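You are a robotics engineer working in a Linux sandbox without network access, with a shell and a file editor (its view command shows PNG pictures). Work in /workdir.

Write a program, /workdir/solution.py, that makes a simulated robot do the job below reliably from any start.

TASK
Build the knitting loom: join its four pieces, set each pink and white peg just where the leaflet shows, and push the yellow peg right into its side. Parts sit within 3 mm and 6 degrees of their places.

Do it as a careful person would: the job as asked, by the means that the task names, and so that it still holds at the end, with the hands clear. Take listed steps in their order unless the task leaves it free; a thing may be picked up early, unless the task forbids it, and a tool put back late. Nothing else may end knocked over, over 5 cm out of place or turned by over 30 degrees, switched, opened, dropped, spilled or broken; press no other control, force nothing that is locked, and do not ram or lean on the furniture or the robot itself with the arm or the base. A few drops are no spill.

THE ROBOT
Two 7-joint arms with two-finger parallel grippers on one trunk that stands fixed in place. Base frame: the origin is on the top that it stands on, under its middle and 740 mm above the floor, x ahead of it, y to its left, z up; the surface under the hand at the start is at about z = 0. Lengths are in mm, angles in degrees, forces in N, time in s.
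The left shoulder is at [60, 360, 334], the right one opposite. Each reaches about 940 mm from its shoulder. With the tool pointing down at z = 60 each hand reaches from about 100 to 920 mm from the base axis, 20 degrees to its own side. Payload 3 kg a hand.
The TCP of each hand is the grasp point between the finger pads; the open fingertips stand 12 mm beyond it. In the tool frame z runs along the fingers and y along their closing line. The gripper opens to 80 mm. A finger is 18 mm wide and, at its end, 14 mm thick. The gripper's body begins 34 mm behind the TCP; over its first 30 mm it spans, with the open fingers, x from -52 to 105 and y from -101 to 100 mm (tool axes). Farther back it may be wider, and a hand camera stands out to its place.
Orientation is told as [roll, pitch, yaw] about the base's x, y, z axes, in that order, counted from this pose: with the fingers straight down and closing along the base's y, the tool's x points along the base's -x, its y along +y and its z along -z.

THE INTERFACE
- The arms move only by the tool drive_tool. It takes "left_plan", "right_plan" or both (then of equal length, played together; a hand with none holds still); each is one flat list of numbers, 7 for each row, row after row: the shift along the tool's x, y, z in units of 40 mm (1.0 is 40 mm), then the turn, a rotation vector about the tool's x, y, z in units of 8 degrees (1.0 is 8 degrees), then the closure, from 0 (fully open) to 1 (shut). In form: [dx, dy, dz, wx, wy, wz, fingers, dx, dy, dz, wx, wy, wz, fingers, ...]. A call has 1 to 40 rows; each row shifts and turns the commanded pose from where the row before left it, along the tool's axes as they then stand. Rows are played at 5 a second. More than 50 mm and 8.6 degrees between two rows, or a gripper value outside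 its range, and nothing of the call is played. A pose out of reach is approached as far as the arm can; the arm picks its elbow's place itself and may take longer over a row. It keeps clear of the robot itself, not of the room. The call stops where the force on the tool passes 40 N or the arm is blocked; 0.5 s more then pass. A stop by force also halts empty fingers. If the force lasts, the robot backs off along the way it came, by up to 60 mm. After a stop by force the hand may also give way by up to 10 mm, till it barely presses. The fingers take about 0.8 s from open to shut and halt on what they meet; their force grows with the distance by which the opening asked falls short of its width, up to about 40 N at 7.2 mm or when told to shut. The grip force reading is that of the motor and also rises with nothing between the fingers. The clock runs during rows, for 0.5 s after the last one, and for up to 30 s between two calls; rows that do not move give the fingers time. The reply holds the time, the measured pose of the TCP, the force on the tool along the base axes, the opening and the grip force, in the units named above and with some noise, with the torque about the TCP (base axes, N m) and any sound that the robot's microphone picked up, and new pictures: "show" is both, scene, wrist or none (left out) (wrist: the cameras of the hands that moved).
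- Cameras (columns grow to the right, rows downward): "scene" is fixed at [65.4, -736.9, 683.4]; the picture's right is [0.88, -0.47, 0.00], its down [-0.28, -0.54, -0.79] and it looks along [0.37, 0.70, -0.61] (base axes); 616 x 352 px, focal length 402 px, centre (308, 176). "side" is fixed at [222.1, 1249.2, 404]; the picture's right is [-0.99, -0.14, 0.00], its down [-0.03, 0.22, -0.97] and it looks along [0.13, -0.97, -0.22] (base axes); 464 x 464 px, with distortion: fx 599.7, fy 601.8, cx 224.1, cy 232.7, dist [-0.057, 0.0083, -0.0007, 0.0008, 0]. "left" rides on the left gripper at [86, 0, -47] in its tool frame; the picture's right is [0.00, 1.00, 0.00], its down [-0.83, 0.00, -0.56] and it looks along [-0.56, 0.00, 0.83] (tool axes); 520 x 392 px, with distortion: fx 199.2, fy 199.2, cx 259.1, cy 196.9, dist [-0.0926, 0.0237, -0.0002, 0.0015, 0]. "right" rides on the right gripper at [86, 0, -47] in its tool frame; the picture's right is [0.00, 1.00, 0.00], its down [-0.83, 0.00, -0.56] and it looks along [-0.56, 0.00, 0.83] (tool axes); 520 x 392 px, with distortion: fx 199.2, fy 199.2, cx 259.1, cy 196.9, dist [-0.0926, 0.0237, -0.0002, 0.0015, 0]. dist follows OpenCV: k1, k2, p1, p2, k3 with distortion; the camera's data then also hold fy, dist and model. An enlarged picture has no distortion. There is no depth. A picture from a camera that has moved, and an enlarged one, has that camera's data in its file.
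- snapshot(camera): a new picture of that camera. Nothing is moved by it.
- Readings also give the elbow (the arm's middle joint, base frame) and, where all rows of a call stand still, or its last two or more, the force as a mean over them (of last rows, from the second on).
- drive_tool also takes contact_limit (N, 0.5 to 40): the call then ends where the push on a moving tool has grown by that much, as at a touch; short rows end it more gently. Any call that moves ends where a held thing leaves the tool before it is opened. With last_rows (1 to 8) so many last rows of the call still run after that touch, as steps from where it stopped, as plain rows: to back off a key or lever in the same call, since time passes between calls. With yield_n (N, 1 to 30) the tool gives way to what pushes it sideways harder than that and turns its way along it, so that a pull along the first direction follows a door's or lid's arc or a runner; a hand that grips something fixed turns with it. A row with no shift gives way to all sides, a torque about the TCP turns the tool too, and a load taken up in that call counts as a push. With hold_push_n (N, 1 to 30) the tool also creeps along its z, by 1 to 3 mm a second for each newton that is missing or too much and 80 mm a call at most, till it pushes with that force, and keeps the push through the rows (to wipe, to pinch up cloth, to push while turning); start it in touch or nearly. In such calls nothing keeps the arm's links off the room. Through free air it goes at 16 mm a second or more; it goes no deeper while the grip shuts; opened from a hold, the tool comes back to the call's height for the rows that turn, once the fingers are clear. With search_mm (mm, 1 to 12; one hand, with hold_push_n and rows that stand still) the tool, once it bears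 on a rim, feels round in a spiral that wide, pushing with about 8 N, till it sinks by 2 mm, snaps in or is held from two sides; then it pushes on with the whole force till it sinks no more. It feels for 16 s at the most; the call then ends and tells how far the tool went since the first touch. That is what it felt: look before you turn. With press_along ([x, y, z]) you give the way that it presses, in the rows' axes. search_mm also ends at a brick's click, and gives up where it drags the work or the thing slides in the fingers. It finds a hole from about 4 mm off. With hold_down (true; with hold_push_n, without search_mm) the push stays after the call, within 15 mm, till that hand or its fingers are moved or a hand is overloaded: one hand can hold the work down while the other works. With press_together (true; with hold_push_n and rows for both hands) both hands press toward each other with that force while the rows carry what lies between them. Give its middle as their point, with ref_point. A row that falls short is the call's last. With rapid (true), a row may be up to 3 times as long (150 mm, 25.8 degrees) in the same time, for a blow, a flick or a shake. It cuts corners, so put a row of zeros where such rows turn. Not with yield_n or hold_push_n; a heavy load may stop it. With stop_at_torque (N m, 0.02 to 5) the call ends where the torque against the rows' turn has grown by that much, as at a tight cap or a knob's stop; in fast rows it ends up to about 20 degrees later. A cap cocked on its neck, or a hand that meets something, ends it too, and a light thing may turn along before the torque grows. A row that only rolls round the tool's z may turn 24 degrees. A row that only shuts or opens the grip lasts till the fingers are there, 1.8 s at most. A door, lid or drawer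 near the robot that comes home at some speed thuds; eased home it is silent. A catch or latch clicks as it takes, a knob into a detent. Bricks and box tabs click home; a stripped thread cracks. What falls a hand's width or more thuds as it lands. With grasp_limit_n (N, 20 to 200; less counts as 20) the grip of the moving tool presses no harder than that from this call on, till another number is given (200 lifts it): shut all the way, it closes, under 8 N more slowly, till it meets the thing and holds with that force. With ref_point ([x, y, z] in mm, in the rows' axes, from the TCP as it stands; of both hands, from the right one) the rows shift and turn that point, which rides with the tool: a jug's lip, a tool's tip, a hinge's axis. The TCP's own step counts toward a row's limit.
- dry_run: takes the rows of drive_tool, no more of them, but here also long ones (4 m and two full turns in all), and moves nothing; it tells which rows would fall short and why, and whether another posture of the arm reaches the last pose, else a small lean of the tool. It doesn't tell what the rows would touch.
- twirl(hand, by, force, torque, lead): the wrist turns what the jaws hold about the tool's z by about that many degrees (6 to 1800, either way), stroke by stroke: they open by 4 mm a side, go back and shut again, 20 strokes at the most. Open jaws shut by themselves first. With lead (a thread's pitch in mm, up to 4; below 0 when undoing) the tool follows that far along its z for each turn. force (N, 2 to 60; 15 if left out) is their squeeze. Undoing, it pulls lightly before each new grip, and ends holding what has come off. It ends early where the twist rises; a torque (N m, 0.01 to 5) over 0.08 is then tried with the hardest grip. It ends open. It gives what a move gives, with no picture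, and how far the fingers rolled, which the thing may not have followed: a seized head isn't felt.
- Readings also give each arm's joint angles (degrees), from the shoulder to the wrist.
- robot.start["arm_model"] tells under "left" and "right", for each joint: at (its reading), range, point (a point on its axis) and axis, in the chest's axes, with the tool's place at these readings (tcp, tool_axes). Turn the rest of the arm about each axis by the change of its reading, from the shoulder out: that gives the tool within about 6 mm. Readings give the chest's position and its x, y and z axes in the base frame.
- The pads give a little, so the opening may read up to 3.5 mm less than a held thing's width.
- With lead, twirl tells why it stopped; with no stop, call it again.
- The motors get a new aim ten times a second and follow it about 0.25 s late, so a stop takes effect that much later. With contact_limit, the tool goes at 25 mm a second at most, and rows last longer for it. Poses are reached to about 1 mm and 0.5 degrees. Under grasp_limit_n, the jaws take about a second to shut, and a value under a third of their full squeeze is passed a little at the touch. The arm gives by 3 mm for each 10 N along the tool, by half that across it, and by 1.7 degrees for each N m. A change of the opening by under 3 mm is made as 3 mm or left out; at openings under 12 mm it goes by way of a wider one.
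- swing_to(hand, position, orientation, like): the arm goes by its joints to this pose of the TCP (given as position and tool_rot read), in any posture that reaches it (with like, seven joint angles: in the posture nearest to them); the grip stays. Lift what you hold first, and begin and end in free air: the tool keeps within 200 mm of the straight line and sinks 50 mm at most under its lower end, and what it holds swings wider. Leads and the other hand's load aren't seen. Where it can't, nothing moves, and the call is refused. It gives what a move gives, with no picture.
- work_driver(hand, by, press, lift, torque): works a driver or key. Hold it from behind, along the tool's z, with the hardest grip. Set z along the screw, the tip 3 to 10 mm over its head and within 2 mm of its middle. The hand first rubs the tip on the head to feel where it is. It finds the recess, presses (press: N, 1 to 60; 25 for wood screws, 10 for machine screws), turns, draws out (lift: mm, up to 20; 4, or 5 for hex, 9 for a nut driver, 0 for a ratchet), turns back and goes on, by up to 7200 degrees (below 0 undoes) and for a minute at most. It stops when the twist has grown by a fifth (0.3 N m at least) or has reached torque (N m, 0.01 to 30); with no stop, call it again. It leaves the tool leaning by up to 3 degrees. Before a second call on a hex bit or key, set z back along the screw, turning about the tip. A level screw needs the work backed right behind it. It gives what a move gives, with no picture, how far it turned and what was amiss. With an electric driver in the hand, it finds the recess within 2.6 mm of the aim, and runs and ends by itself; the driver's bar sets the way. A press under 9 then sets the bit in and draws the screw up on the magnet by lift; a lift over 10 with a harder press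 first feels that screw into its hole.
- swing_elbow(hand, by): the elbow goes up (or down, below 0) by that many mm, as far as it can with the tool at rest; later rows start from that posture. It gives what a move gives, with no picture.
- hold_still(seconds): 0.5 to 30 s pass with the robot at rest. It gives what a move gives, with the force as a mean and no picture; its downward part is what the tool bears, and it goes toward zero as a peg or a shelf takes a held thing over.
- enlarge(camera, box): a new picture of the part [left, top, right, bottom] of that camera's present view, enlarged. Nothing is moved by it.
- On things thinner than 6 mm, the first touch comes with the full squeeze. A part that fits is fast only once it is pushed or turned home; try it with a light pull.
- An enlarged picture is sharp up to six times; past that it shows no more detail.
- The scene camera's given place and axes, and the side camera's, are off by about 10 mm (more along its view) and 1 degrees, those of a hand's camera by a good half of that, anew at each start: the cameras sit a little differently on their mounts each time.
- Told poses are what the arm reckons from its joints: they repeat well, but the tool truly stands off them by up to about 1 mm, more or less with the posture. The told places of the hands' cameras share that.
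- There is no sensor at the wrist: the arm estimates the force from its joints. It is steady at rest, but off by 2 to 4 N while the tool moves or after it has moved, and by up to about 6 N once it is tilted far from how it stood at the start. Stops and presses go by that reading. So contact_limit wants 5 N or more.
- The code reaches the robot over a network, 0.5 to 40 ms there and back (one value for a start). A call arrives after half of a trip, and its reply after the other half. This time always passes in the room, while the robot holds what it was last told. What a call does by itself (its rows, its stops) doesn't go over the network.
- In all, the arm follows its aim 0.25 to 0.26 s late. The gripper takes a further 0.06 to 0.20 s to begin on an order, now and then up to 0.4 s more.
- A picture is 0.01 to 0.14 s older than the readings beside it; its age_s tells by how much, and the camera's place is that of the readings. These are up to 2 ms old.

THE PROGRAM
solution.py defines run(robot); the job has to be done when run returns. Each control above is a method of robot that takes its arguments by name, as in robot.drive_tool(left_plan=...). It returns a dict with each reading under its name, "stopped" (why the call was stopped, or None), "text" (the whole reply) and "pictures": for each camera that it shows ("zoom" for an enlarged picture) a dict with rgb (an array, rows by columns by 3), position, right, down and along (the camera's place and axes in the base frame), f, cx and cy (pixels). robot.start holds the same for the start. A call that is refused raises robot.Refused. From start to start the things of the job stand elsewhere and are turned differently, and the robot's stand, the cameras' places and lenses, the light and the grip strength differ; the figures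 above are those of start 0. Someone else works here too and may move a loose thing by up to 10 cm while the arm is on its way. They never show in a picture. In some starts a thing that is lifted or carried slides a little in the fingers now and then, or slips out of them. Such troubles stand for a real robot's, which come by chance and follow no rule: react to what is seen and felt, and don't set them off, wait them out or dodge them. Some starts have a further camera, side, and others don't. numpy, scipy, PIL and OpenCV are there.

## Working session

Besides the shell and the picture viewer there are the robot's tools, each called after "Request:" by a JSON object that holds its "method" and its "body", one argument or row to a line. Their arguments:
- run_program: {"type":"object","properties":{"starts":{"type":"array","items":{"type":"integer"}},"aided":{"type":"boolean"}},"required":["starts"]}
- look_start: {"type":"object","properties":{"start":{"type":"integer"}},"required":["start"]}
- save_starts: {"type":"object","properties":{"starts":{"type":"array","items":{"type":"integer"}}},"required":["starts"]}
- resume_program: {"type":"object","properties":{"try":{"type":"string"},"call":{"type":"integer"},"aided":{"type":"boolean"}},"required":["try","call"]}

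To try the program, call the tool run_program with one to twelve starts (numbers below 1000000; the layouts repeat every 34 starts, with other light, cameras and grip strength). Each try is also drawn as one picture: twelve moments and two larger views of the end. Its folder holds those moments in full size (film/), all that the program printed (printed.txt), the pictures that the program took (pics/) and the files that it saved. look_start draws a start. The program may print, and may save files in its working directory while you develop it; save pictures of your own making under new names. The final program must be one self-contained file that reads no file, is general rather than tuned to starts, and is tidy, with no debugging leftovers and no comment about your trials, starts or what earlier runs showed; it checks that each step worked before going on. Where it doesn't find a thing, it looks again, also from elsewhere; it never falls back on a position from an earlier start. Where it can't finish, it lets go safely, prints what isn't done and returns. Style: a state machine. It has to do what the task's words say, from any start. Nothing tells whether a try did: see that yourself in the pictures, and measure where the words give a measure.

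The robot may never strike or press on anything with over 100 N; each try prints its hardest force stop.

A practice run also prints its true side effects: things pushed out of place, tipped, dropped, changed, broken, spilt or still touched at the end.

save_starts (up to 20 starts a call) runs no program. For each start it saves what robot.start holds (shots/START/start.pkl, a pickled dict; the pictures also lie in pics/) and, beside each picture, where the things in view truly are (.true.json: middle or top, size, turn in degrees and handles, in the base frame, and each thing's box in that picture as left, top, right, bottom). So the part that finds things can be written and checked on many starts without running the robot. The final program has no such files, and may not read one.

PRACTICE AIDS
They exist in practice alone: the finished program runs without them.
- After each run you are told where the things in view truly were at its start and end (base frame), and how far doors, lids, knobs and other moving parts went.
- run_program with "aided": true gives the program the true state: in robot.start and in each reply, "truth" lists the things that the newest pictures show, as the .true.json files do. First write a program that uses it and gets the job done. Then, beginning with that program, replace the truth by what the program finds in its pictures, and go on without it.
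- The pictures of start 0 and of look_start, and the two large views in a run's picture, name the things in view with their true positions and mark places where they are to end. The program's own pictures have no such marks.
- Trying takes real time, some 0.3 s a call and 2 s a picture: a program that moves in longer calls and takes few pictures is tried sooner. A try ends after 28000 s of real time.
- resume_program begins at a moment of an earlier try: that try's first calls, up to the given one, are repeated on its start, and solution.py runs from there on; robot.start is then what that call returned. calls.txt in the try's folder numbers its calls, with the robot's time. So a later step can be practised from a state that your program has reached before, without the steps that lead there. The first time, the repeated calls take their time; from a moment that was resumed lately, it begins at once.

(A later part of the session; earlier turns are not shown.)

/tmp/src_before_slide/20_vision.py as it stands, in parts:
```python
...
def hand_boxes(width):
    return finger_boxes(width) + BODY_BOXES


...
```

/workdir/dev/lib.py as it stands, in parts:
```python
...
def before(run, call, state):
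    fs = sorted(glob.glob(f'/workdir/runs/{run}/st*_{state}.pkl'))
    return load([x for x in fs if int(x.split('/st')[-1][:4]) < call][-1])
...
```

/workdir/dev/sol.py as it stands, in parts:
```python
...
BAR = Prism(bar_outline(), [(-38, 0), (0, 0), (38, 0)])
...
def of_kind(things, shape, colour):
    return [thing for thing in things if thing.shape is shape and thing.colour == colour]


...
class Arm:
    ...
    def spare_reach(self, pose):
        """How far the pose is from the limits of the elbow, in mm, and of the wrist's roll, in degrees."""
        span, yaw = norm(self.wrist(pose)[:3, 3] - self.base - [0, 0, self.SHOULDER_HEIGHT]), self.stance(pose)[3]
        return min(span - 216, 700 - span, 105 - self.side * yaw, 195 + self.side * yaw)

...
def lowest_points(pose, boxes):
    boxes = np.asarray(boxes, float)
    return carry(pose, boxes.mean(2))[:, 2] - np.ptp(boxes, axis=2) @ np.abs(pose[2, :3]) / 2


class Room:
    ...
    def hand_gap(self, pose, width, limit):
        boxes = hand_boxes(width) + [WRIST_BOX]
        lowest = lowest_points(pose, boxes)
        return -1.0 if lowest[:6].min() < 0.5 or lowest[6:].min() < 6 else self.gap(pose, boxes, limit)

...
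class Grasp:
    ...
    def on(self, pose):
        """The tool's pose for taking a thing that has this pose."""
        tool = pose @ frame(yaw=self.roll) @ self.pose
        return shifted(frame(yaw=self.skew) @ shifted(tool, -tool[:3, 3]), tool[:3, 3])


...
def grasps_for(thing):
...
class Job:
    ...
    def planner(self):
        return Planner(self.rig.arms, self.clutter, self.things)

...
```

```bash
cd /workdir && cat > /tmp/t1.py <<'E'
import sys,time
sys.path.insert(0,'/workdir/dev')
from lib import *
for run,call in (('070_start203',424),('070_start215',546)):
    job=before(run,call+1,'choose')
    bar=of_kind(job.things,BAR,'teal')[0]
    print(run, (inv(job.loom.site)@bar.pose).round(2))
    room=job.planner.room([bar])
    res=Counter()
    for g,arm in itertools.product(grasps_for(bar),job.rig.arms):
        if g.skew: continue
        t=g.on(bar.pose)
        if t[2,2]<-0.55 and abs(t[2,1])<0.7:
            gap=room.hand_gap(t,g.opening,14); sp=arm.spare_reach(t)
            if sp>0: print(arm.name, (inv(bar.pose)@t)[:3,3].round(), t[2,:].round(2), 'gap',round(gap,1), lowest_points(t,hand_boxes(g.opening)).round())
E
python3 /tmp/t1.py | head -90; grep -n "def hand_boxes" -B12 -A14 src/20_vision.py
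```

```text
070_start203 [[-1.   -0.    0.    1.43]
 [-0.   -0.53 -0.84 56.22]
 [ 0.   -0.84  0.53 22.95]
 [ 0.    0.    0.    1.  ]]
right [ 0. -5. 11.] [-0.    0.53 -0.84 33.48] gap -75.9 [ 1. 38. 14. 58. 17. 65.  8. 17. 64. 65. 75. 85. 74.]
right [ 0. -5. 11.] [ 0.   -0.53 -0.84 33.48] gap -75.9 [38.  1. 58. 14. 65. 17.  8. 17. 64. 66. 75. 85. 74.]
right [-19.  -6.  11.] [-0.    0.53 -0.84 33.42] gap -74.5 [ 1. 38. 14. 57. 17. 65.  8. 17. 64. 65. 75. 85. 74.]
right [-19.  -6.  11.] [ 0.   -0.53 -0.84 33.42] gap -74.5 [38.  1. 57. 14. 65. 17.  8. 17. 64. 66. 75. 85. 74.]
right [19. -6. 11.] [-0.    0.53 -0.84 33.53] gap -77.3 [ 1. 38. 14. 58. 17. 65.  8. 17. 64. 65. 75. 85. 74.]
right [19. -6. 11.] [ 0.   -0.53 -0.84 33.53] gap -77.3 [38.  1. 58. 14. 65. 17.  8. 17. 64. 66. 75. 85. 74.]
right [-45.  -5.  11.] [-0.    0.53 -0.84 33.34] gap -72.6 [ 1. 38. 14. 57. 17. 65.  8. 17. 64. 65. 75. 85. 74.]
right [-45.  -5.  11.] [ 0.   -0.53 -0.84 33.34] gap -72.6 [38.  1. 57. 14. 65. 17.  8. 17. 64. 66. 75. 85. 74.]
right [45. -5. 11.] [-0.    0.53 -0.84 33.61] gap -79.2 [ 1. 38. 14. 58. 17. 65.  8. 17. 64. 66. 75. 85. 74.]
right [45. -5. 11.] [ 0.   -0.53 -0.84 33.61] gap -79.2 [38.  1. 58. 14. 65. 17.  8. 17. 64. 66. 75. 85. 74.]
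right [ 0. -7. 11.] [ 0.22  0.53 -0.82 35.1 ] gap -1.0 [ 1. 38. 14. 57. 16. 64.  5. 12. 53. 82. 94. 90. 63.]
right [ 0. -7. 11.] [ 0.22 -0.53 -0.82 35.1 ] gap -1.0 [38.  1. 57. 13. 64. 16.  5. 12. 53. 82. 94. 90. 62.]
right [-19.  -7.  11.] [ 0.22  0.53 -0.82 35.04] gap -1.0 [ 1. 38. 13. 57. 16. 64.  5. 12. 53. 81. 93. 90. 63.]
right [-19.  -7.  11.] [ 0.22 -0.53 -0.82 35.04] gap -1.0 [38.  1. 57. 13. 64. 16.  5. 12. 53. 82. 94. 90. 62.]
right [19. -7. 11.] [ 0.22  0.53 -0.82 35.16] gap -1.0 [ 1. 38. 14. 57. 16. 64.  5. 12. 53. 82. 94. 90. 63.]
right [19. -7. 11.] [ 0.22 -0.53 -0.82 35.16] gap -1.0 [38.  1. 57. 14. 64. 16.  5. 12. 53. 82. 94. 90. 62.]
right [-45.  -7.  11.] [ 0.22  0.53 -0.82 34.96] gap -1.0 [ 1. 38. 13. 57. 16. 64.  5. 12. 53. 81. 93. 90. 62.]
right [-45.  -7.  11.] [ 0.22 -0.53 -0.82 34.96] gap -1.0 [38.  1. 57. 13. 64. 16.  5. 12. 52. 82. 94. 90. 62.]
right [45. -7. 11.] [ 0.22  0.53 -0.82 35.23] gap -1.0 [ 1. 38. 14. 57. 16. 64.  5. 12. 53. 82. 94. 90. 63.]
right [45. -7. 11.] [ 0.22 -0.53 -0.82 35.23] gap -1.0 [38.  1. 57. 14. 64. 16.  5. 12. 53. 82. 94. 90. 62.]
right [ 0. -7. 11.] [-0.22  0.53 -0.82 35.1 ] gap -1.0 [ 1. 38. 13. 57. 16. 64.  5. 12. 71. 44. 51. 67. 62.]
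right [ 0. -7. 11.] [-0.22 -0.53 -0.82 35.1 ] gap -1.0 [38.  1. 57. 14. 64. 16.  5. 12. 70. 44. 51. 67. 63.]
right [-19.  -7.  11.] [-0.22  0.53 -0.82 35.04] gap -1.0 [ 1. 38. 13. 57. 16. 64.  5. 12. 70. 44. 50. 67. 62.]
right [-19.  -7.  11.] [-0.22 -0.53 -0.82 35.04] gap -1.0 [38.  1. 57. 13. 64. 16.  5. 12. 70. 44. 51. 67. 63.]
right [19. -7. 11.] [-0.22  0.53 -0.82 35.16] gap -1.0 [ 1. 38. 14. 57. 16. 64.  5. 12. 71. 44. 51. 67. 62.]
right [19. -7. 11.] [-0.22 -0.53 -0.82 35.16] gap -1.0 [38.  1. 57. 14. 64. 16.  5. 12. 70. 44. 51. 68. 63.]
right [-45.  -7.  11.] [-0.22  0.53 -0.82 34.96] gap -1.0 [ 1. 38. 13. 57. 16. 64.  5. 12. 70. 44. 50. 67. 62.]
right [-45.  -7.  11.] [-0.22 -0.53 -0.82 34.96] gap -1.0 [38.  1. 57. 13. 64. 16.  5. 12. 70. 44. 51. 67. 62.]
right [45. -7. 11.] [-0.22  0.53 -0.82 35.23] gap -1.0 [ 1. 38. 14. 57. 16. 64.  5. 12. 71. 44. 51. 67. 62.]
right [45. -7. 11.] [-0.22 -0.53 -0.82 35.23] gap -1.0 [38.  1. 57. 14. 64. 16.  5. 12. 71. 45. 51. 68. 63.]
right [ 0. -8. 11.] [ 0.42  0.53 -0.73 35.92] gap -1.0 [  1.  38.  12.  55.  13.  62.  -1.   4.  39.  93. 107.  90.  45.]
right [ 0. -8. 11.] [ 0.43 -0.53 -0.73 35.92] gap -1.0 [ 38.   1.  55.  12.  61.  13.  -1.   4.  39.  93. 107.  90.  45.]
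right [-19.  -8.  11.] [ 0.42  0.53 -0.73 35.86] gap -1.0 [  1.  38.  12.  55.  13.  62.  -1.   4.  39.  93. 107.  90.  45.]
right [-19.  -8.  11.] [ 0.43 -0.53 -0.73 35.86] gap -1.0 [ 38.   1.  55.  12.  61.  13.  -1.   4.  39.  93. 107.  90.  45.]
right [19. -8. 11.] [ 0.42  0.53 -0.73 35.98] gap -1.0 [  1.  38.  12.  55.  13.  62.  -1.   4.  39.  93. 107.  90.  45.]
right [19. -8. 11.] [ 0.43 -0.53 -0.73 35.98] gap -1.0 [ 38.   1.  55.  12.  62.  13.  -1.   4.  39.  93. 107.  90.  45.]
right [-45.  -8.  11.] [ 0.42  0.53 -0.73 35.79] gap -1.0 [  1.  38.  12.  55.  13.  61.  -1.   4.  39.  93. 107.  90.  45.]
right [-45.  -8.  11.] [ 0.43 -0.53 -0.73 35.79] gap -1.0 [ 38.   1.  55.  12.  61.  13.  -1.   4.  39.  93. 107.  90.  45.]
right [45. -8. 11.] [ 0.42  0.53 -0.73 36.05] gap -1.0 [  1.  38.  12.  55.  14.  62.  -1.   4.  39.  93. 107.  90.  45.]
right [ 0. -8. 11.] [-0.4   0.53 -0.74 35.86] gap -1.0 [ 1. 38. 12. 55. 14. 62. -0.  5. 73. 23. 28. 49. 47.]
right [ 0. -8. 11.] [-0.39 -0.53 -0.75 35.86] gap -1.0 [38.  1. 55. 12. 62. 14.  0.  5. 73. 24. 28. 49. 48.]
right [-19.  -8.  11.] [-0.4   0.53 -0.74 35.8 ] gap -1.0 [ 1. 38. 12. 55. 14. 62. -0.  5. 73. 23. 28. 49. 47.]
right [19. -8. 11.] [-0.39 -0.53 -0.75 35.92] gap -1.0 [38.  1. 55. 12. 62. 14.  0.  5. 73. 24. 28. 49. 48.]
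right [-45.  -8.  11.] [-0.4   0.53 -0.74 35.73] gap -1.0 [ 1. 38. 12. 55. 14. 62. -0.  5. 73. 23. 28. 49. 47.]
right [45. -8. 11.] [-0.39 -0.53 -0.75 35.99] gap -1.0 [38.  1. 55. 12. 62. 14.  0.  5. 73. 24. 29. 50. 48.]
right [19. -8. 11.] [ 0.54  0.53 -0.65 36.05] gap -1.0 [  1.  38.  10.  53.  11.  59.  -6.  -3.  29.  98. 113.  88.  31.]
right [-45.  -8.  11.] [ 0.55 -0.53 -0.65 35.86] gap -1.0 [ 38.   1.  53.  10.  59.  11.  -6.  -3.  29.  98. 113.  87.  30.]
right [45. -8. 11.] [ 0.54  0.53 -0.65 36.13] gap -1.0 [  1.  38.  10.  53.  11.  59.  -6.  -3.  29.  98. 113.  88.  31.]
right [19. -8. 11.] [ 0.62  0.53 -0.58 35.87] gap -1.0 [  1.  38.   9.  52.   9.  57. -10.  -8.  22. 100. 115.  85.  20.]
right [45. -8. 11.] [ 0.62  0.53 -0.58 35.95] gap -1.0 [  1.  38.   9.  52.   9.  57.  -9.  -8.  22. 100. 115.  85.  20.]
070_start215 [[ 1.    0.    0.   -0.21]
 [ 0.    0.55 -0.83 55.78]
 [-0.    0.83  0.55 22.38]
 [ 0.    0.    0.    1.  ]]
left [-0.  6. 11.] [ 0.   -0.55 -0.83 33.03] gap -1.0 [38.  0. 58. 13. 65. 15.  6. 14. 63. 65. 74. 84. 71.]
left [-19.   6.  11.] [ 0.   -0.55 -0.83 33.06] gap -1.0 [38.  0. 58. 13. 65. 15.  6. 14. 63. 65. 74. 84. 71.]
left [19.  6. 11.] [ 0.   -0.55 -0.83 33.  ] gap -1.0 [38.  0. 58. 13. 65. 15.  6. 14. 63. 65. 74. 84. 71.]
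left [-45.   6.  11.] [ 0.   -0.55 -0.83 33.11] gap -1.0 [38.  0. 58. 13. 65. 16.  6. 14. 63. 65. 74. 84. 71.]
left [45.  6. 11.] [ 0.   -0.55 -0.83 32.96] gap -1.0 [38.  0. 58. 13. 65. 15.  6. 14. 63. 65. 74. 84. 71.]
left [-0.  7. 11.] [ 0.22 -0.55 -0.8  34.64] gap -1.0 [38.  0. 57. 12. 64. 14.  2.  9. 52. 80. 92. 89. 59.]
left [-19.   7.  11.] [ 0.22 -0.55 -0.8  34.67] gap -1.0 [38.  0. 57. 12. 64. 14.  2.  9. 52. 80. 92. 89. 59.]
left [19.  7. 11.] [ 0.22 -0.55 -0.8  34.61] gap -1.0 [38.  0. 57. 12. 64. 14.  2.  9. 52. 80. 92. 89. 59.]
left [-45.   7.  11.] [ 0.22 -0.55 -0.8  34.71] gap -1.0 [38.  0. 57. 12. 64. 14.  2.  9. 52. 80. 92. 89. 60.]
left [45.  7. 11.] [ 0.22 -0.55 -0.8  34.56] gap -1.0 [38.  0. 57. 12. 64. 14.  2.  9. 52. 80. 92. 88. 59.]
left [-0.  7. 11.] [-0.21 -0.55 -0.81 34.64] gap -1.0 [38.  0. 57. 12. 64. 14.  2.  9. 69. 43. 50. 66. 60.]
left [-19.   7.  11.] [-0.21 -0.55 -0.81 34.67] gap -1.0 [38.  0. 57. 12. 64. 14.  2.  9. 69. 43. 50. 66. 60.]
left [19.  7. 11.] [-0.21 -0.55 -0.81 34.61] gap -1.0 [38.  0. 57. 12. 64. 14.  2.  9. 69. 43. 50. 66. 60.]
left [-45.   7.  11.] [-0.21 -0.55 -0.81 34.71] gap -1.0 [38.  0. 57. 12. 64. 14.  2.  9. 69. 43. 50. 66. 60.]
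left [45.  7. 11.] [-0.21 -0.55 -0.81 34.56] gap -1.0 [38.  0. 57. 12. 64. 14.  2.  9. 69. 43. 50. 66. 60.]
left [-0.  8. 11.] [ 0.42 -0.55 -0.72 35.45] gap -1.0 [ 38.   0.  55.  10.  62.  12.  -3.   1.  38.  92. 106.  89.  42.]
left [-19.   8.  11.] [ 0.42 -0.55 -0.72 35.48] gap -1.0 [ 38.   0.  55.  10.  62.  12.  -3.   1.  38.  92. 106.  89.  42.]
left [19.  8. 11.] [ 0.42 -0.55 -0.72 35.42] gap -1.0 [ 38.   0.  55.  10.  62.  12.  -3.   1.  38.  92. 105.  89.  42.]
left [-45.   8.  11.] [ 0.42 -0.55 -0.72 35.52] gap -1.0 [ 38.   0.  55.  10.  62.  12.  -3.   1.  38.  92. 106.  89.  42.]
left [45.  8. 11.] [ 0.42 -0.55 -0.72 35.38] gap -1.0 [ 38.   0.  55.  10.  62.  12.  -3.   1.  38.  92. 105.  89.  42.]
left [-0.  8. 11.] [-0.39 -0.55 -0.74 35.39] gap -1.0 [38.  0. 55. 11. 62. 12. -2.  3. 72. 23. 27. 48. 45.]
right [-0.  8. 11.] [-0.39  0.55 -0.74 35.39] gap -1.0 [ 0. 38. 11. 55. 12. 62. -2.  2. 72. 23. 27. 48. 45.]
left [-19.   8.  11.] [-0.39 -0.55 -0.74 35.42] gap -1.0 [38.  0. 55. 11. 62. 12. -2.  3. 72. 23. 28. 48. 45.]
right [19.  8. 11.] [-0.39  0.55 -0.74 35.36] gap -1.0 [ 0. 38. 11. 55. 12. 62. -2.  2. 72. 23. 27. 48. 45.]
left [-45.   8.  11.] [-0.39 -0.55 -0.74 35.46] gap -1.0 [38.  0. 55. 11. 62. 12. -2.  3. 72. 23. 28. 48. 45.]
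right [45.  8. 11.] [-0.39  0.55 -0.74 35.32] gap -1.0 [ 0. 38. 11. 55. 12. 62. -3.  2. 72. 23. 27. 48. 45.]
left [19.  8. 11.] [ 0.54 -0.55 -0.64 35.49] gap -1.0 [ 38.   0.  53.   9.  59.  10.  -8.  -5.  28.  96. 111.  86.  28.]
left [45.  8. 11.] [ 0.54 -0.55 -0.64 35.45] gap -1.0 [ 38.   0.  53.   9.  59.   9.  -8.  -6.  28.  96. 111.  86.  28.]
left [-19.   8.  11.] [ 0.61  0.55 -0.57 35.37] gap -1.0 [  0.  38.   7.  52.   8.  57. -12. -10.  21.  98. 113.  83.  18.]
left [19.  8. 11.] [ 0.61 -0.55 -0.57 35.31] gap -1.0 [ 38.   0.  52.   7.  57.   8. -12. -11.  21.  98. 113.  83.  17.]
left [-45.   8.  11.] [ 0.61  0.55 -0.57 35.41] gap -1.0 [  0.  38.   7.  52.   8.  57. -12. -10.  21.  98. 113.  83.  18.]
left [45.  8. 11.] [ 0.61 -0.55 -0.57 35.27] gap -1.0 [ 38.   0.  52.   7.  57.   8. -12. -11.  21.  98. 113.  83.  17.]
11-              ((-48, 48), (-82, 82), (-150, -100))]
12-
13-
14-def finger_boxes(width):
15-    """Boxes in the tool's frame: for each finger its tip, its slanting middle and its root."""
16-    boxes = []
17-    for inner, outer, thick, heights in ((0, 14.5, 9, (-7, 12)), (7, 20, 10, (-14, -7)), (10, 26, 10.5, (-34, -14))):
18-        boxes += [((-thick, thick), sorted((side * (width / 2 + inner), side * (width / 2 + outer))), heights)
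19-                  for side in (-1, 1)]
20-    return boxes
21-
22-
23:def hand_boxes(width):
24-    return finger_boxes(width) + BODY_BOXES
25-
26-
27-# Each colour is a product of tests on a pixel's tints (see View.tints), counted from the table's.
28-COLOURS = {
29-    "teal": lambda r, b, light: (ramp(-r, 0.1, 0.3), ramp(b + 0.25 * r, 0.1, 0)),
30-    "purple": lambda r, b, light: (ramp(b, 0.04, 0.16), ramp(r, 0.08, 0.24), ramp(b - 0.45 * r, -0.08, 0)),
31-    "pink": lambda r, b, light: (ramp(r, 0.28, 0.55), ramp(b - 0.3 * r, -0.42, -0.3), ramp(b - 0.45 * r, 0, -0.08)),
32-    "yellow": lambda r, b, light: (ramp(-b - 1.5 * r, 0.05, 0.3), ramp(-b, 0.4, 0.7), ramp(r, 0.05, 0.15)),
33-    "wood": lambda r, b, light: (ramp(r - b - 0.2 * np.clip(light, -0.8, 0), 0.4, 0.53), ramp(-b, 0.14, 0.22),
34-                                 ramp(-b - 1.5 * r, 0.25, 0.1)),
35-    "white": lambda r, b, light: (ramp(r - b + 0.4 * np.clip(light, 0, 0.3), 0.06, 0.22),
36-                                  ramp(r - b - 0.2 * np.clip(light, -0.8, 0), 0.53, 0.4),
37-                                  ramp(np.abs(r + b), 0.2, 0.12), ramp(light, -1.0, -0.7)),
```

```bash
cd /workdir && cat dev/tail.py; ls runs/070_start202 | head -80
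```

```text
import resource, pickle, os, time, io, traceback
np.set_printoptions(precision=2, suppress=True, linewidth=200)
class DEV: calls = 0; state = ''; log = None; job = None; n = 0; t0 = time.time()
def say(*a):
    DEV.log.write(' '.join(str(round(float(x), 2)) if isinstance(x, float) else str(x) for x in a) + '\n'); DEV.log.flush()
_G = {k: v for k, v in globals().items() if isinstance(v, (type, Prism, Turned))}
for _n in ('BAR_GRASPS', 'BEND_GRASPS', 'UPRIGHT_GRASPS', 'LYING_GRASPS', 'CRADLE_GRASPS', 'ENDWAYS_GRASPS'):
    for _k, _g in enumerate(globals()[_n]): _G[f'{_n}{_k}'] = _g
for _s, _n in ((BAR, 'TBAR'), (BEND, 'TBEND')):
    for _k, _g in enumerate(TUMBLED_GRASPS[_s]): _G[f'{_n}{_k}'] = _g
_ID = {id(v): k for k, v in _G.items()}
def dev_dump(job, name):
    class P(pickle.Pickler):
        def persistent_id(s, o): return 'robot' if o is job.rig.robot else _ID.get(id(o))
    keep = job.rig.readings; job.rig.readings = {k: v for k, v in keep.items() if k != 'pictures'}
    P(open(name, 'wb')).dump((job, DEV.calls, DEV.state)); job.rig.readings = keep
def dev_load(name, robot):
    class U(pickle.Unpickler):
        def persistent_load(s, k): return robot if k == 'robot' else _G[k]
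    return U(open(name, 'rb')).load()
_call = Rig.call
def call(self, control, **a):
    DEV.calls += 1
    r = _call(self, control, **a)
    if r.get('stopped') or r.get('sound'): say('    !', DEV.calls, control, (r.get('stopped') or '')[:90], r.get('sound') or '', [(r.get(h + '_position'), r.get(h + '_wrist_force')) for h in ('right', 'left') if h + '_plan' in a])
    if control == 'dry_run' and 'every' not in r['text']: say('    dry', r['text'][:200])
    return r
Rig.call = call
_fit = fit_shape
def fit_shape(shape, colours, guess, views, slack, reach, others=(), axes=np.eye(4)):
    f = _fit(shape, colours, guess, views, slack, reach, others, axes)
    if len(views) == 1 and DEV.state != 'survey':
        v = views[0]; sc = 1.5
        if not hasattr(v, 'im'): v.im = cv2.resize(v.rgb[..., ::-1], None, fx=sc, fy=sc, interpolation=cv2.INTER_CUBIC); v.nm = f'd{DEV.calls:04d}_{DEV.state}.jpg'
        c = visible_contour(v, shape, f.pose, others)
        for u in v.project(carry(f.pose, c.points)): cv2.circle(v.im, tuple(int(x) for x in np.clip(((u+.5)*sc-.5)*16, -1e6, 1e6)), 14, (0, 0, 255), -1, cv2.LINE_AA, 4)
        for m in f.matches:
            for u, e in zip(m.pixels, m.misses(f.pose)):
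                if abs(e) < .9: cv2.circle(v.im, tuple(int(x) for x in ((u+.5)*sc-.5)*16), 16, (0, 255, 0), -1, cv2.LINE_AA, 4)
        cv2.imwrite(v.nm, v.im)
        mid = carry(guess, shape.middle); d = axes[:3, :3].T @ (carry(f.pose, shape.middle) - mid)
        say('      fit', DEV.calls, type(shape).__name__[0], '+'.join(sorted(colours)), 'r', reach, 'q', f.quality, 'n', sum(m.sought for m in f.matches), d, axes[:3, :3].T @ untwist(f.pose @ inv(guess))[3:])
    return f
_measure = Job.measure
def measure(self):
    p = _measure(self); say('    meas', untwist(p), 'F', self.task.arm.force, 'w', self.task.arm.width); return p
Job.measure = measure
def _wrap(name):
    f = getattr(Job, name)
    def g(self):
        DEV.state = name
        if name in ('choose', 'fetch', 'recover', 'inspect', 'carry'): dev_dump(self, f'st{DEV.calls:04d}_{name}.pkl')
        say(name.upper(), 'call', DEV.calls, 'clock', self.rig.readings['clock'], 'real', round(time.time() - DEV.t0))
        try: r = f(self)
        except Trouble as t: say('  TROUBLE', t); print('call', DEV.calls, end=' '); raise
        t = self.task
        if name == 'choose' and t:
            st = t.arm.stance
            say('  task', t.thing.name, t.origin[:3, 3].round(), '->', t.berth.seat or 'spot', t.berth.pose[:3, 3].round(), t.arm.name, 'cost', t.cost, 'pick', st(t.pick).round(), 'put', st(t.berth.pose @ t.grasp.pose).round())
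        if name == 'plan_site': say('  site', self.loom.site[:2, 3], yaw_of(self.loom.site))
        if name == 'survey':
            say('  found', dict(Counter(x.colour + ('' if x.shape is PEG else '_f') for x in self.things)), 'lying', sum(x.shape is PEG and not x.upright for x in self.things) - 1, 'seated', len(self.loom.parts), 'MB', resource.getrusage(0).ru_maxrss // 1024)
        if name == 'aim' and t.berth.seat == 'teal bar':
            a, b = map(open_socket, t.berth.hosts, BENDS); say('  gap error', norm(a - b) - 125.0, [wrap(yaw_of(h.pose) - yaw_of(t.berth.pose) - k) for h, k in zip(t.berth.hosts, (0, 180))])
        return r
    setattr(Job, name, g)
for _s in State:
    if _s is not State.END: _wrap(_s.name.lower())
_take = Loom.take
def take(self, seat, thing):
    if DEV.state == 'check' and seat != 'purple bar': say('  seated', seat, 'misfit', self.misfit(seat, thing), carry(inv(self.berth(seat).pose), thing.pose[:3, 3]))
    _take(self, seat, thing)
Loom.take = take
_try = Arm.try_move
def try_move(self, *p, **k):
    if DEV.state == 'release' and k.get('contact_limit'): say('  rock')
    return _try(self, *p, **k)
Arm.try_move = try_move
_shc = side_hole_contrast
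def side_hole_contrast(v, p):
    c = _shc(v, p); say('  side hole contrast', c); return c
_picture = Arm.picture
def picture(self, box):
    v = _picture(self, box); v.call = DEV.calls; return v
Arm.picture = picture
_sweep = Job.sweep
def sweep(self, shift):
    views = _sweep(self, shift)
    self.dev_views = [(v.call, v.camera, v.reading, v.width, v.robot_balls) for v in views]
    dev_dump(self, f'st{DEV.calls:04d}_swept.pkl'); del self.dev_views
    return views
Job.sweep = sweep
def run(robot):
    DEV.log = open('log.txt', 'w')
    if 'arm_model' in robot.start and robot.start['clock'] == 0: job = Job(robot)
    else:
        words = min((l.split() for l in open('/workdir/dev/resume.txt') if l.strip()), key=lambda w: abs(dev_load(w[0], robot)[0].rig.readings['clock'] - robot.start['clock']))
        job, DEV.calls, state = dev_load(words[0], robot); job.__dict__.setdefault('history', [])
        if len(words) > 1: globals()['MOST_TASKS'] = len(job.history) + int(words[1])
        if len(words) > 2: exec(open(words[2]).read(), globals()); state = globals().get('state', state)
        job.rig.readings.update(robot.start)
        first = getattr(Job, state); sv = Job.survey
        def once(self): Job.survey = sv; return first(self)
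        Job.survey = once
    try: job.run()
    except Exception: say(traceback.format_exc()); raise
    print('tasks', len(job.history), 'setbacks', sum(1 for l in open('log.txt') if 'TROUBLE' in l), 'calls', DEV.calls, 'clock', job.rig.readings['clock'], 'real', round(time.time() - DEV.t0))
Camera.mount = MOUNT
Arm.force = property(lambda self: self.reading('wrist_force'))
calls.txt
d0056_find_side_hole.jpg
d0060_fetch.jpg
d0063_fetch.jpg
d0066_carry.jpg
d0068_carry.jpg
d0070_aim.jpg
d0075_check.jpg
d0079_fetch.jpg
d0082_fetch.jpg
d0085_carry.jpg
d0087_carry.jpg
d0145_find_side_hole.jpg
d0149_fetch.jpg
d0152_fetch.jpg
d0155_carry.jpg
d0157_carry.jpg
d0159_aim.jpg
d0164_check.jpg
d0167_find_side_hole.jpg
d0173_fetch.jpg
d0176_fetch.jpg
d0238_fetch.jpg
d0241_fetch.jpg
d0244_carry.jpg
d0246_carry.jpg
d0248_aim.jpg
d0250_enter.jpg
d0252_enter.jpg
d0254_enter.jpg
d0256_enter.jpg
d0258_enter.jpg
d0260_enter.jpg
d0261_seat.jpg
d0263_seat.jpg
d0265_seat.jpg
d0268_check.jpg
d0272_fetch.jpg
d0275_fetch.jpg
d0334_fetch.jpg
d0337_fetch.jpg
d0398_fetch.jpg
d0401_fetch.jpg
d0460_fetch.jpg
d0463_fetch.jpg
d0466_carry.jpg
d0468_carry.jpg
d0470_aim.jpg
d0472_enter.jpg
d0474_enter.jpg
d0475_seat.jpg
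d0477_seat.jpg
d0479_seat.jpg
d0481_seat.jpg
d0484_seat.jpg
d0487_check.jpg
d0491_fetch.jpg
d0494_fetch.jpg
d0556_fetch.jpg
d0559_fetch.jpg
d0621_fetch.jpg
d0624_fetch.jpg
d0627_carry.jpg
d0629_carry.jpg
d0631_aim.jpg
d0636_check.jpg
d0640_fetch.jpg
d0643_fetch.jpg
d0646_carry.jpg
d0648_carry.jpg
d0650_aim.jpg
d0652_enter.jpg
d0654_enter.jpg
d0656_enter.jpg
d0657_seat.jpg
d0659_seat.jpg
d0661_seat.jpg
d0663_seat.jpg
film
film.png
```

```bash
cd /workdir && grep -v "^      fit" runs/070_start202/log.txt | cut -c1-200 | sed -n 28,140p; cat dev/resume.txt
```

```text
SURVEY call 91 clock 140.2 real 341
  found {'wood_f': 3, 'teal_f': 3, 'purple_f': 1, 'pink': 7, 'white': 7, 'yellow': 1} lying 0 seated 0 MB 438
  tumbled []
CHOOSE call 142 clock 172.5 real 450
FIND_SIDE_HOLE call 142 clock 172.5 real 450
  side hole contrast 0.36
  tumbled []
CHOOSE call 145 clock 206.3 real 463
PLAN_SITE call 145 clock 206.3 real 463
  site [315. -45.] 15.0
  tumbled []
CHOOSE call 145 clock 206.3 real 488
  task purple bar [327. -96.   0.] -> purple bar [328. -93.   0.] right cost 0.3 pick [ 45. 376.  14. -30.  -0.   0.] put [ 45. 378.  14. -30.  -0.   0.]
FETCH call 146 clock 206.3 real 496
CARRY call 153 clock 238.9 real 503
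AIM call 158 clock 244.2 real 512
LAY call 159 clock 244.2 real 513
RELEASE call 161 clock 246.8 real 517
CHECK call 163 clock 249.0 real 518
  tumbled []
CHOOSE call 164 clock 249.0 real 519
FIND_SIDE_HOLE call 164 clock 249.0 real 519
  side hole contrast 0.35
  tumbled []
CHOOSE call 167 clock 253.5 real 521
  task teal bend [ 299. -216.    0.] -> left bend [260. -61.   0.] left cost 0.68 pick [-65. 667.  14. -63.  -0.   0.] put [ -71.  473.   14. -169.   -0.    0.]
FETCH call 170 clock 259.1 real 524
  CHAOS drop teal bend [217.1 -88.2  99.5]
RECOVER call 180 clock 279.3 real 537
SURVEY call 183 clock 282.4 real 538
  found {'wood_f': 3, 'teal_f': 3, 'purple_f': 1, 'pink': 7, 'white': 7, 'yellow': 1} lying 0 seated 1 MB 442
  tumbled []
CHOOSE call 234 clock 318.2 real 602
  task teal bend [127. 133.   0.] -> right bend [370. -29.   0.] right cost 7.13 pick [ 82. 449.  16. -83.  15.   0.] put [ 43. 489.  16.  48.  15.   0.]
FETCH call 235 clock 318.2 real 614
CARRY call 242 clock 356.8 real 623
AIM call 247 clock 363.5 real 630
ENTER call 248 clock 363.5 real 631
    meas [-0.68 -0.05 25.96  0.47 -0.07  0.12] F [ 0.2 -2.4  0.3] w 31.6
    meas [ 0.17 -0.46 23.93 -0.03 -0.11  0.07] F [-0.1 -1.3 -1.1] w 31.6
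    meas [ 0.33  0.7  24.81 -0.17  0.11  0.13] F [-0.3 -2.4 -0.4] w 31.6
    meas [-0.67 -0.31 24.73 -0.09  0.07  0.11] F [ 0.2 -0.6  0.4] w 31.6
    meas [ 0.33  0.12 24.65  0.53 -0.01 -0.43] F [-0.2 -2.8 -0.6] w 31.6
    meas [ 0.7   0.   14.34  0.51 -0.22 -0.61] F [ 0.8 -1.2  1.2] w 31.6
SEAT call 260 clock 370.6 real 643
    meas [ 0.71 -0.01 14.28  0.44 -0.24 -0.64] F [ 0.8 -1.2  1.2] w 31.6
    meas [-0.17 -0.19 14.01  0.49 -0.32 -0.01] F [ 0.4 -2.4 -0.3] w 31.6
    meas [ 0.2   0.14  0.24  0.38 -0.31  0.31] F [-0.8 -3.6  3. ] w 31.6
RELEASE call 265 clock 374.3 real 650
CHECK call 267 clock 376.8 real 652
  seated right bend misfit 0.62 [ 0.42 -0.08  0.  ]
  tumbled []
CHOOSE call 268 clock 376.8 real 653
  task purple bar [327. -95.   0.] -> spot [ 334. -118.    0.] right cost 3.48 pick [ 42. 416.  14. -26.  -0.   0.] put [ 39. 406.  14. -23.  -0.   0.]
FETCH call 269 clock 376.8 real 689
SLIDE call 276 clock 395.5 real 695
SURVEY call 279 clock 399.6 real 699
  found {'wood_f': 3, 'teal_f': 3, 'purple_f': 1, 'pink': 7, 'white': 7, 'yellow': 1} lying 0 seated 2 MB 443
  tumbled []
CHOOSE call 330 clock 429.8 real 781
  task teal bend [ 288. -106.    0.] -> left bend [266. -85.   0.] right cost 3.34 pick [ 56. 332.  16.   6.  15.   0.] put [ 57. 299.  16.  63.  15.   0.]
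FETCH call 331 clock 429.8 real 796
  CHAOS drop teal bend [ 223.9 -109.8  101. ]
RECOVER call 340 clock 475.4 real 809
SURVEY call 343 clock 478.7 real 811
  found {'wood_f': 3, 'teal_f': 3, 'purple_f': 1, 'pink': 7, 'white': 7, 'yellow': 1} lying 0 seated 2 MB 444
  tumbled []
CHOOSE call 394 clock 512.6 real 957
  task teal bend [375. -55.   0.] -> spot [392. -72.   0.] left cost 2.88 pick [-48. 541.  14. -26.  -0.   0.] put [-48. 565.  14. -26.  -0.   0.]
FETCH call 395 clock 512.6 real 981
SLIDE call 402 clock 554.7 real 989
SURVEY call 405 clock 559.0 real 992
  found {'wood_f': 3, 'purple_f': 1, 'teal_f': 3, 'pink': 7, 'white': 7, 'yellow': 1} lying 0 seated 2 MB 444
  tumbled []
CHOOSE call 456 clock 589.9 real 1091
  task teal bend [ 293. -127.    0.] -> left bend [ 283. -100.    0.] right cost 4.09 pick [ 52. 298.  16.  36.  15.   0.] put [ 50. 293.  16.  85.  15.   0.]
FETCH call 457 clock 589.9 real 1104
CARRY call 464 clock 630.5 real 1112
AIM call 469 clock 636.5 real 1120
ENTER call 470 clock 636.5 real 1121
    meas [ 0.11 -0.29 25.32 -0.66 -0.25  0.18] F [ 0.2 -2.   0.6] w 31.6
    meas [ 0.33  0.02 13.49 -0.46 -0.6   0.25] F [-0.7 -1.5 -0.5] w 31.6
SEAT call 474 clock 640.3 real 1127
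    meas [ 0.23 -0.02 13.36 -0.5  -0.38  0.26] F [-0.7 -1.5 -0.5] w 31.6
    meas [ 0.02  0.08 13.57 -0.5  -0.26  0.23] F [-0.7 -1.6 -0.4] w 31.6
    meas [ 0.2   0.08 13.63 -0.45 -0.44  0.26] F [-0.6 -1.5 -0.5] w 31.6
    meas [ 0.26 -0.15 13.22 -0.44 -0.36  0.49] F [ 0.3 -1.5  0.1] w 31.6
    ! 483 drive_tool stopped in row 10 (right hand): the force on the tool passed its limit at 40 N (the readin  [([247.7, -134.1, 16.8], [0.2, -2.3, -0.2])]
    meas [-0.1  -0.01  0.5  -0.62 -0.38 -0.06] F [ 0.2 -2.3 -0.2] w 31.6
RELEASE call 484 clock 646.7 real 1139
CHECK call 486 clock 649.1 real 1141
  seated left bend misfit 0.49 [-0.24  0.1   0.  ]
  tumbled []
CHOOSE call 487 clock 649.1 real 1142
  task teal bar [ 512. -494.    0.] -> teal bar [325. -39.   0.] right cost 0.2 pick [-17. 472.  14.  17.  -0.   0.] put [ 50. 416.  14. -36.  -0.   0.]
FETCH call 488 clock 649.1 real 1143
  CHAOS drop teal bar [322.9 -40.2 101.2]
RECOVER call 498 clock 666.4 real 1161
SURVEY call 501 clock 669.7 real 1162
  found {'wood_f': 3, 'teal_f': 3, 'purple_f': 1, 'pink': 7, 'white': 7, 'yellow': 1} lying 0 seated 3 MB 444
  tumbled []
CHOOSE call 552 clock 701.3 real 1269
  task teal bar [346. -68.   0.] -> teal bar [325. -37.   0.] left cost 0.87 pick [-56. 515.  14.  44.  -0.   0.] put [ -56.  478.   14. -109.   -0.    0.]
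FETCH call 553 clock 701.3 real 1285
  CHAOS drop teal bar [325.1 -37.7  98.8]
RECOVER call 563 clock 751.2 real 1305
SURVEY call 566 clock 754.5 real 1307
  found {'wood_f': 3, 'purple_f': 1, 'teal_f': 3, 'pink': 7, 'white': 7, 'yellow': 1} lying 0 seated 3 MB 444
  tumbled [('teal bar', array([324., -38.,  28.]), array([-0.1 , -0.02,  0.99]))]
CHOOSE call 617 clock 788.7 real 1388
  task teal bar [325. -37.  17.] -> spot [210.  60.   0.] left cost 2.22 pick [ -56.  477.   31. -109.    6.   -1.] put [-63. 336.  14. -27.  -0.   0.]
FETCH call 618 clock 788.7 real 1407
CARRY call 625 clock 831.4 real 1420
/workdir/runs/060_start196/st0324_recover.pkl 5
```

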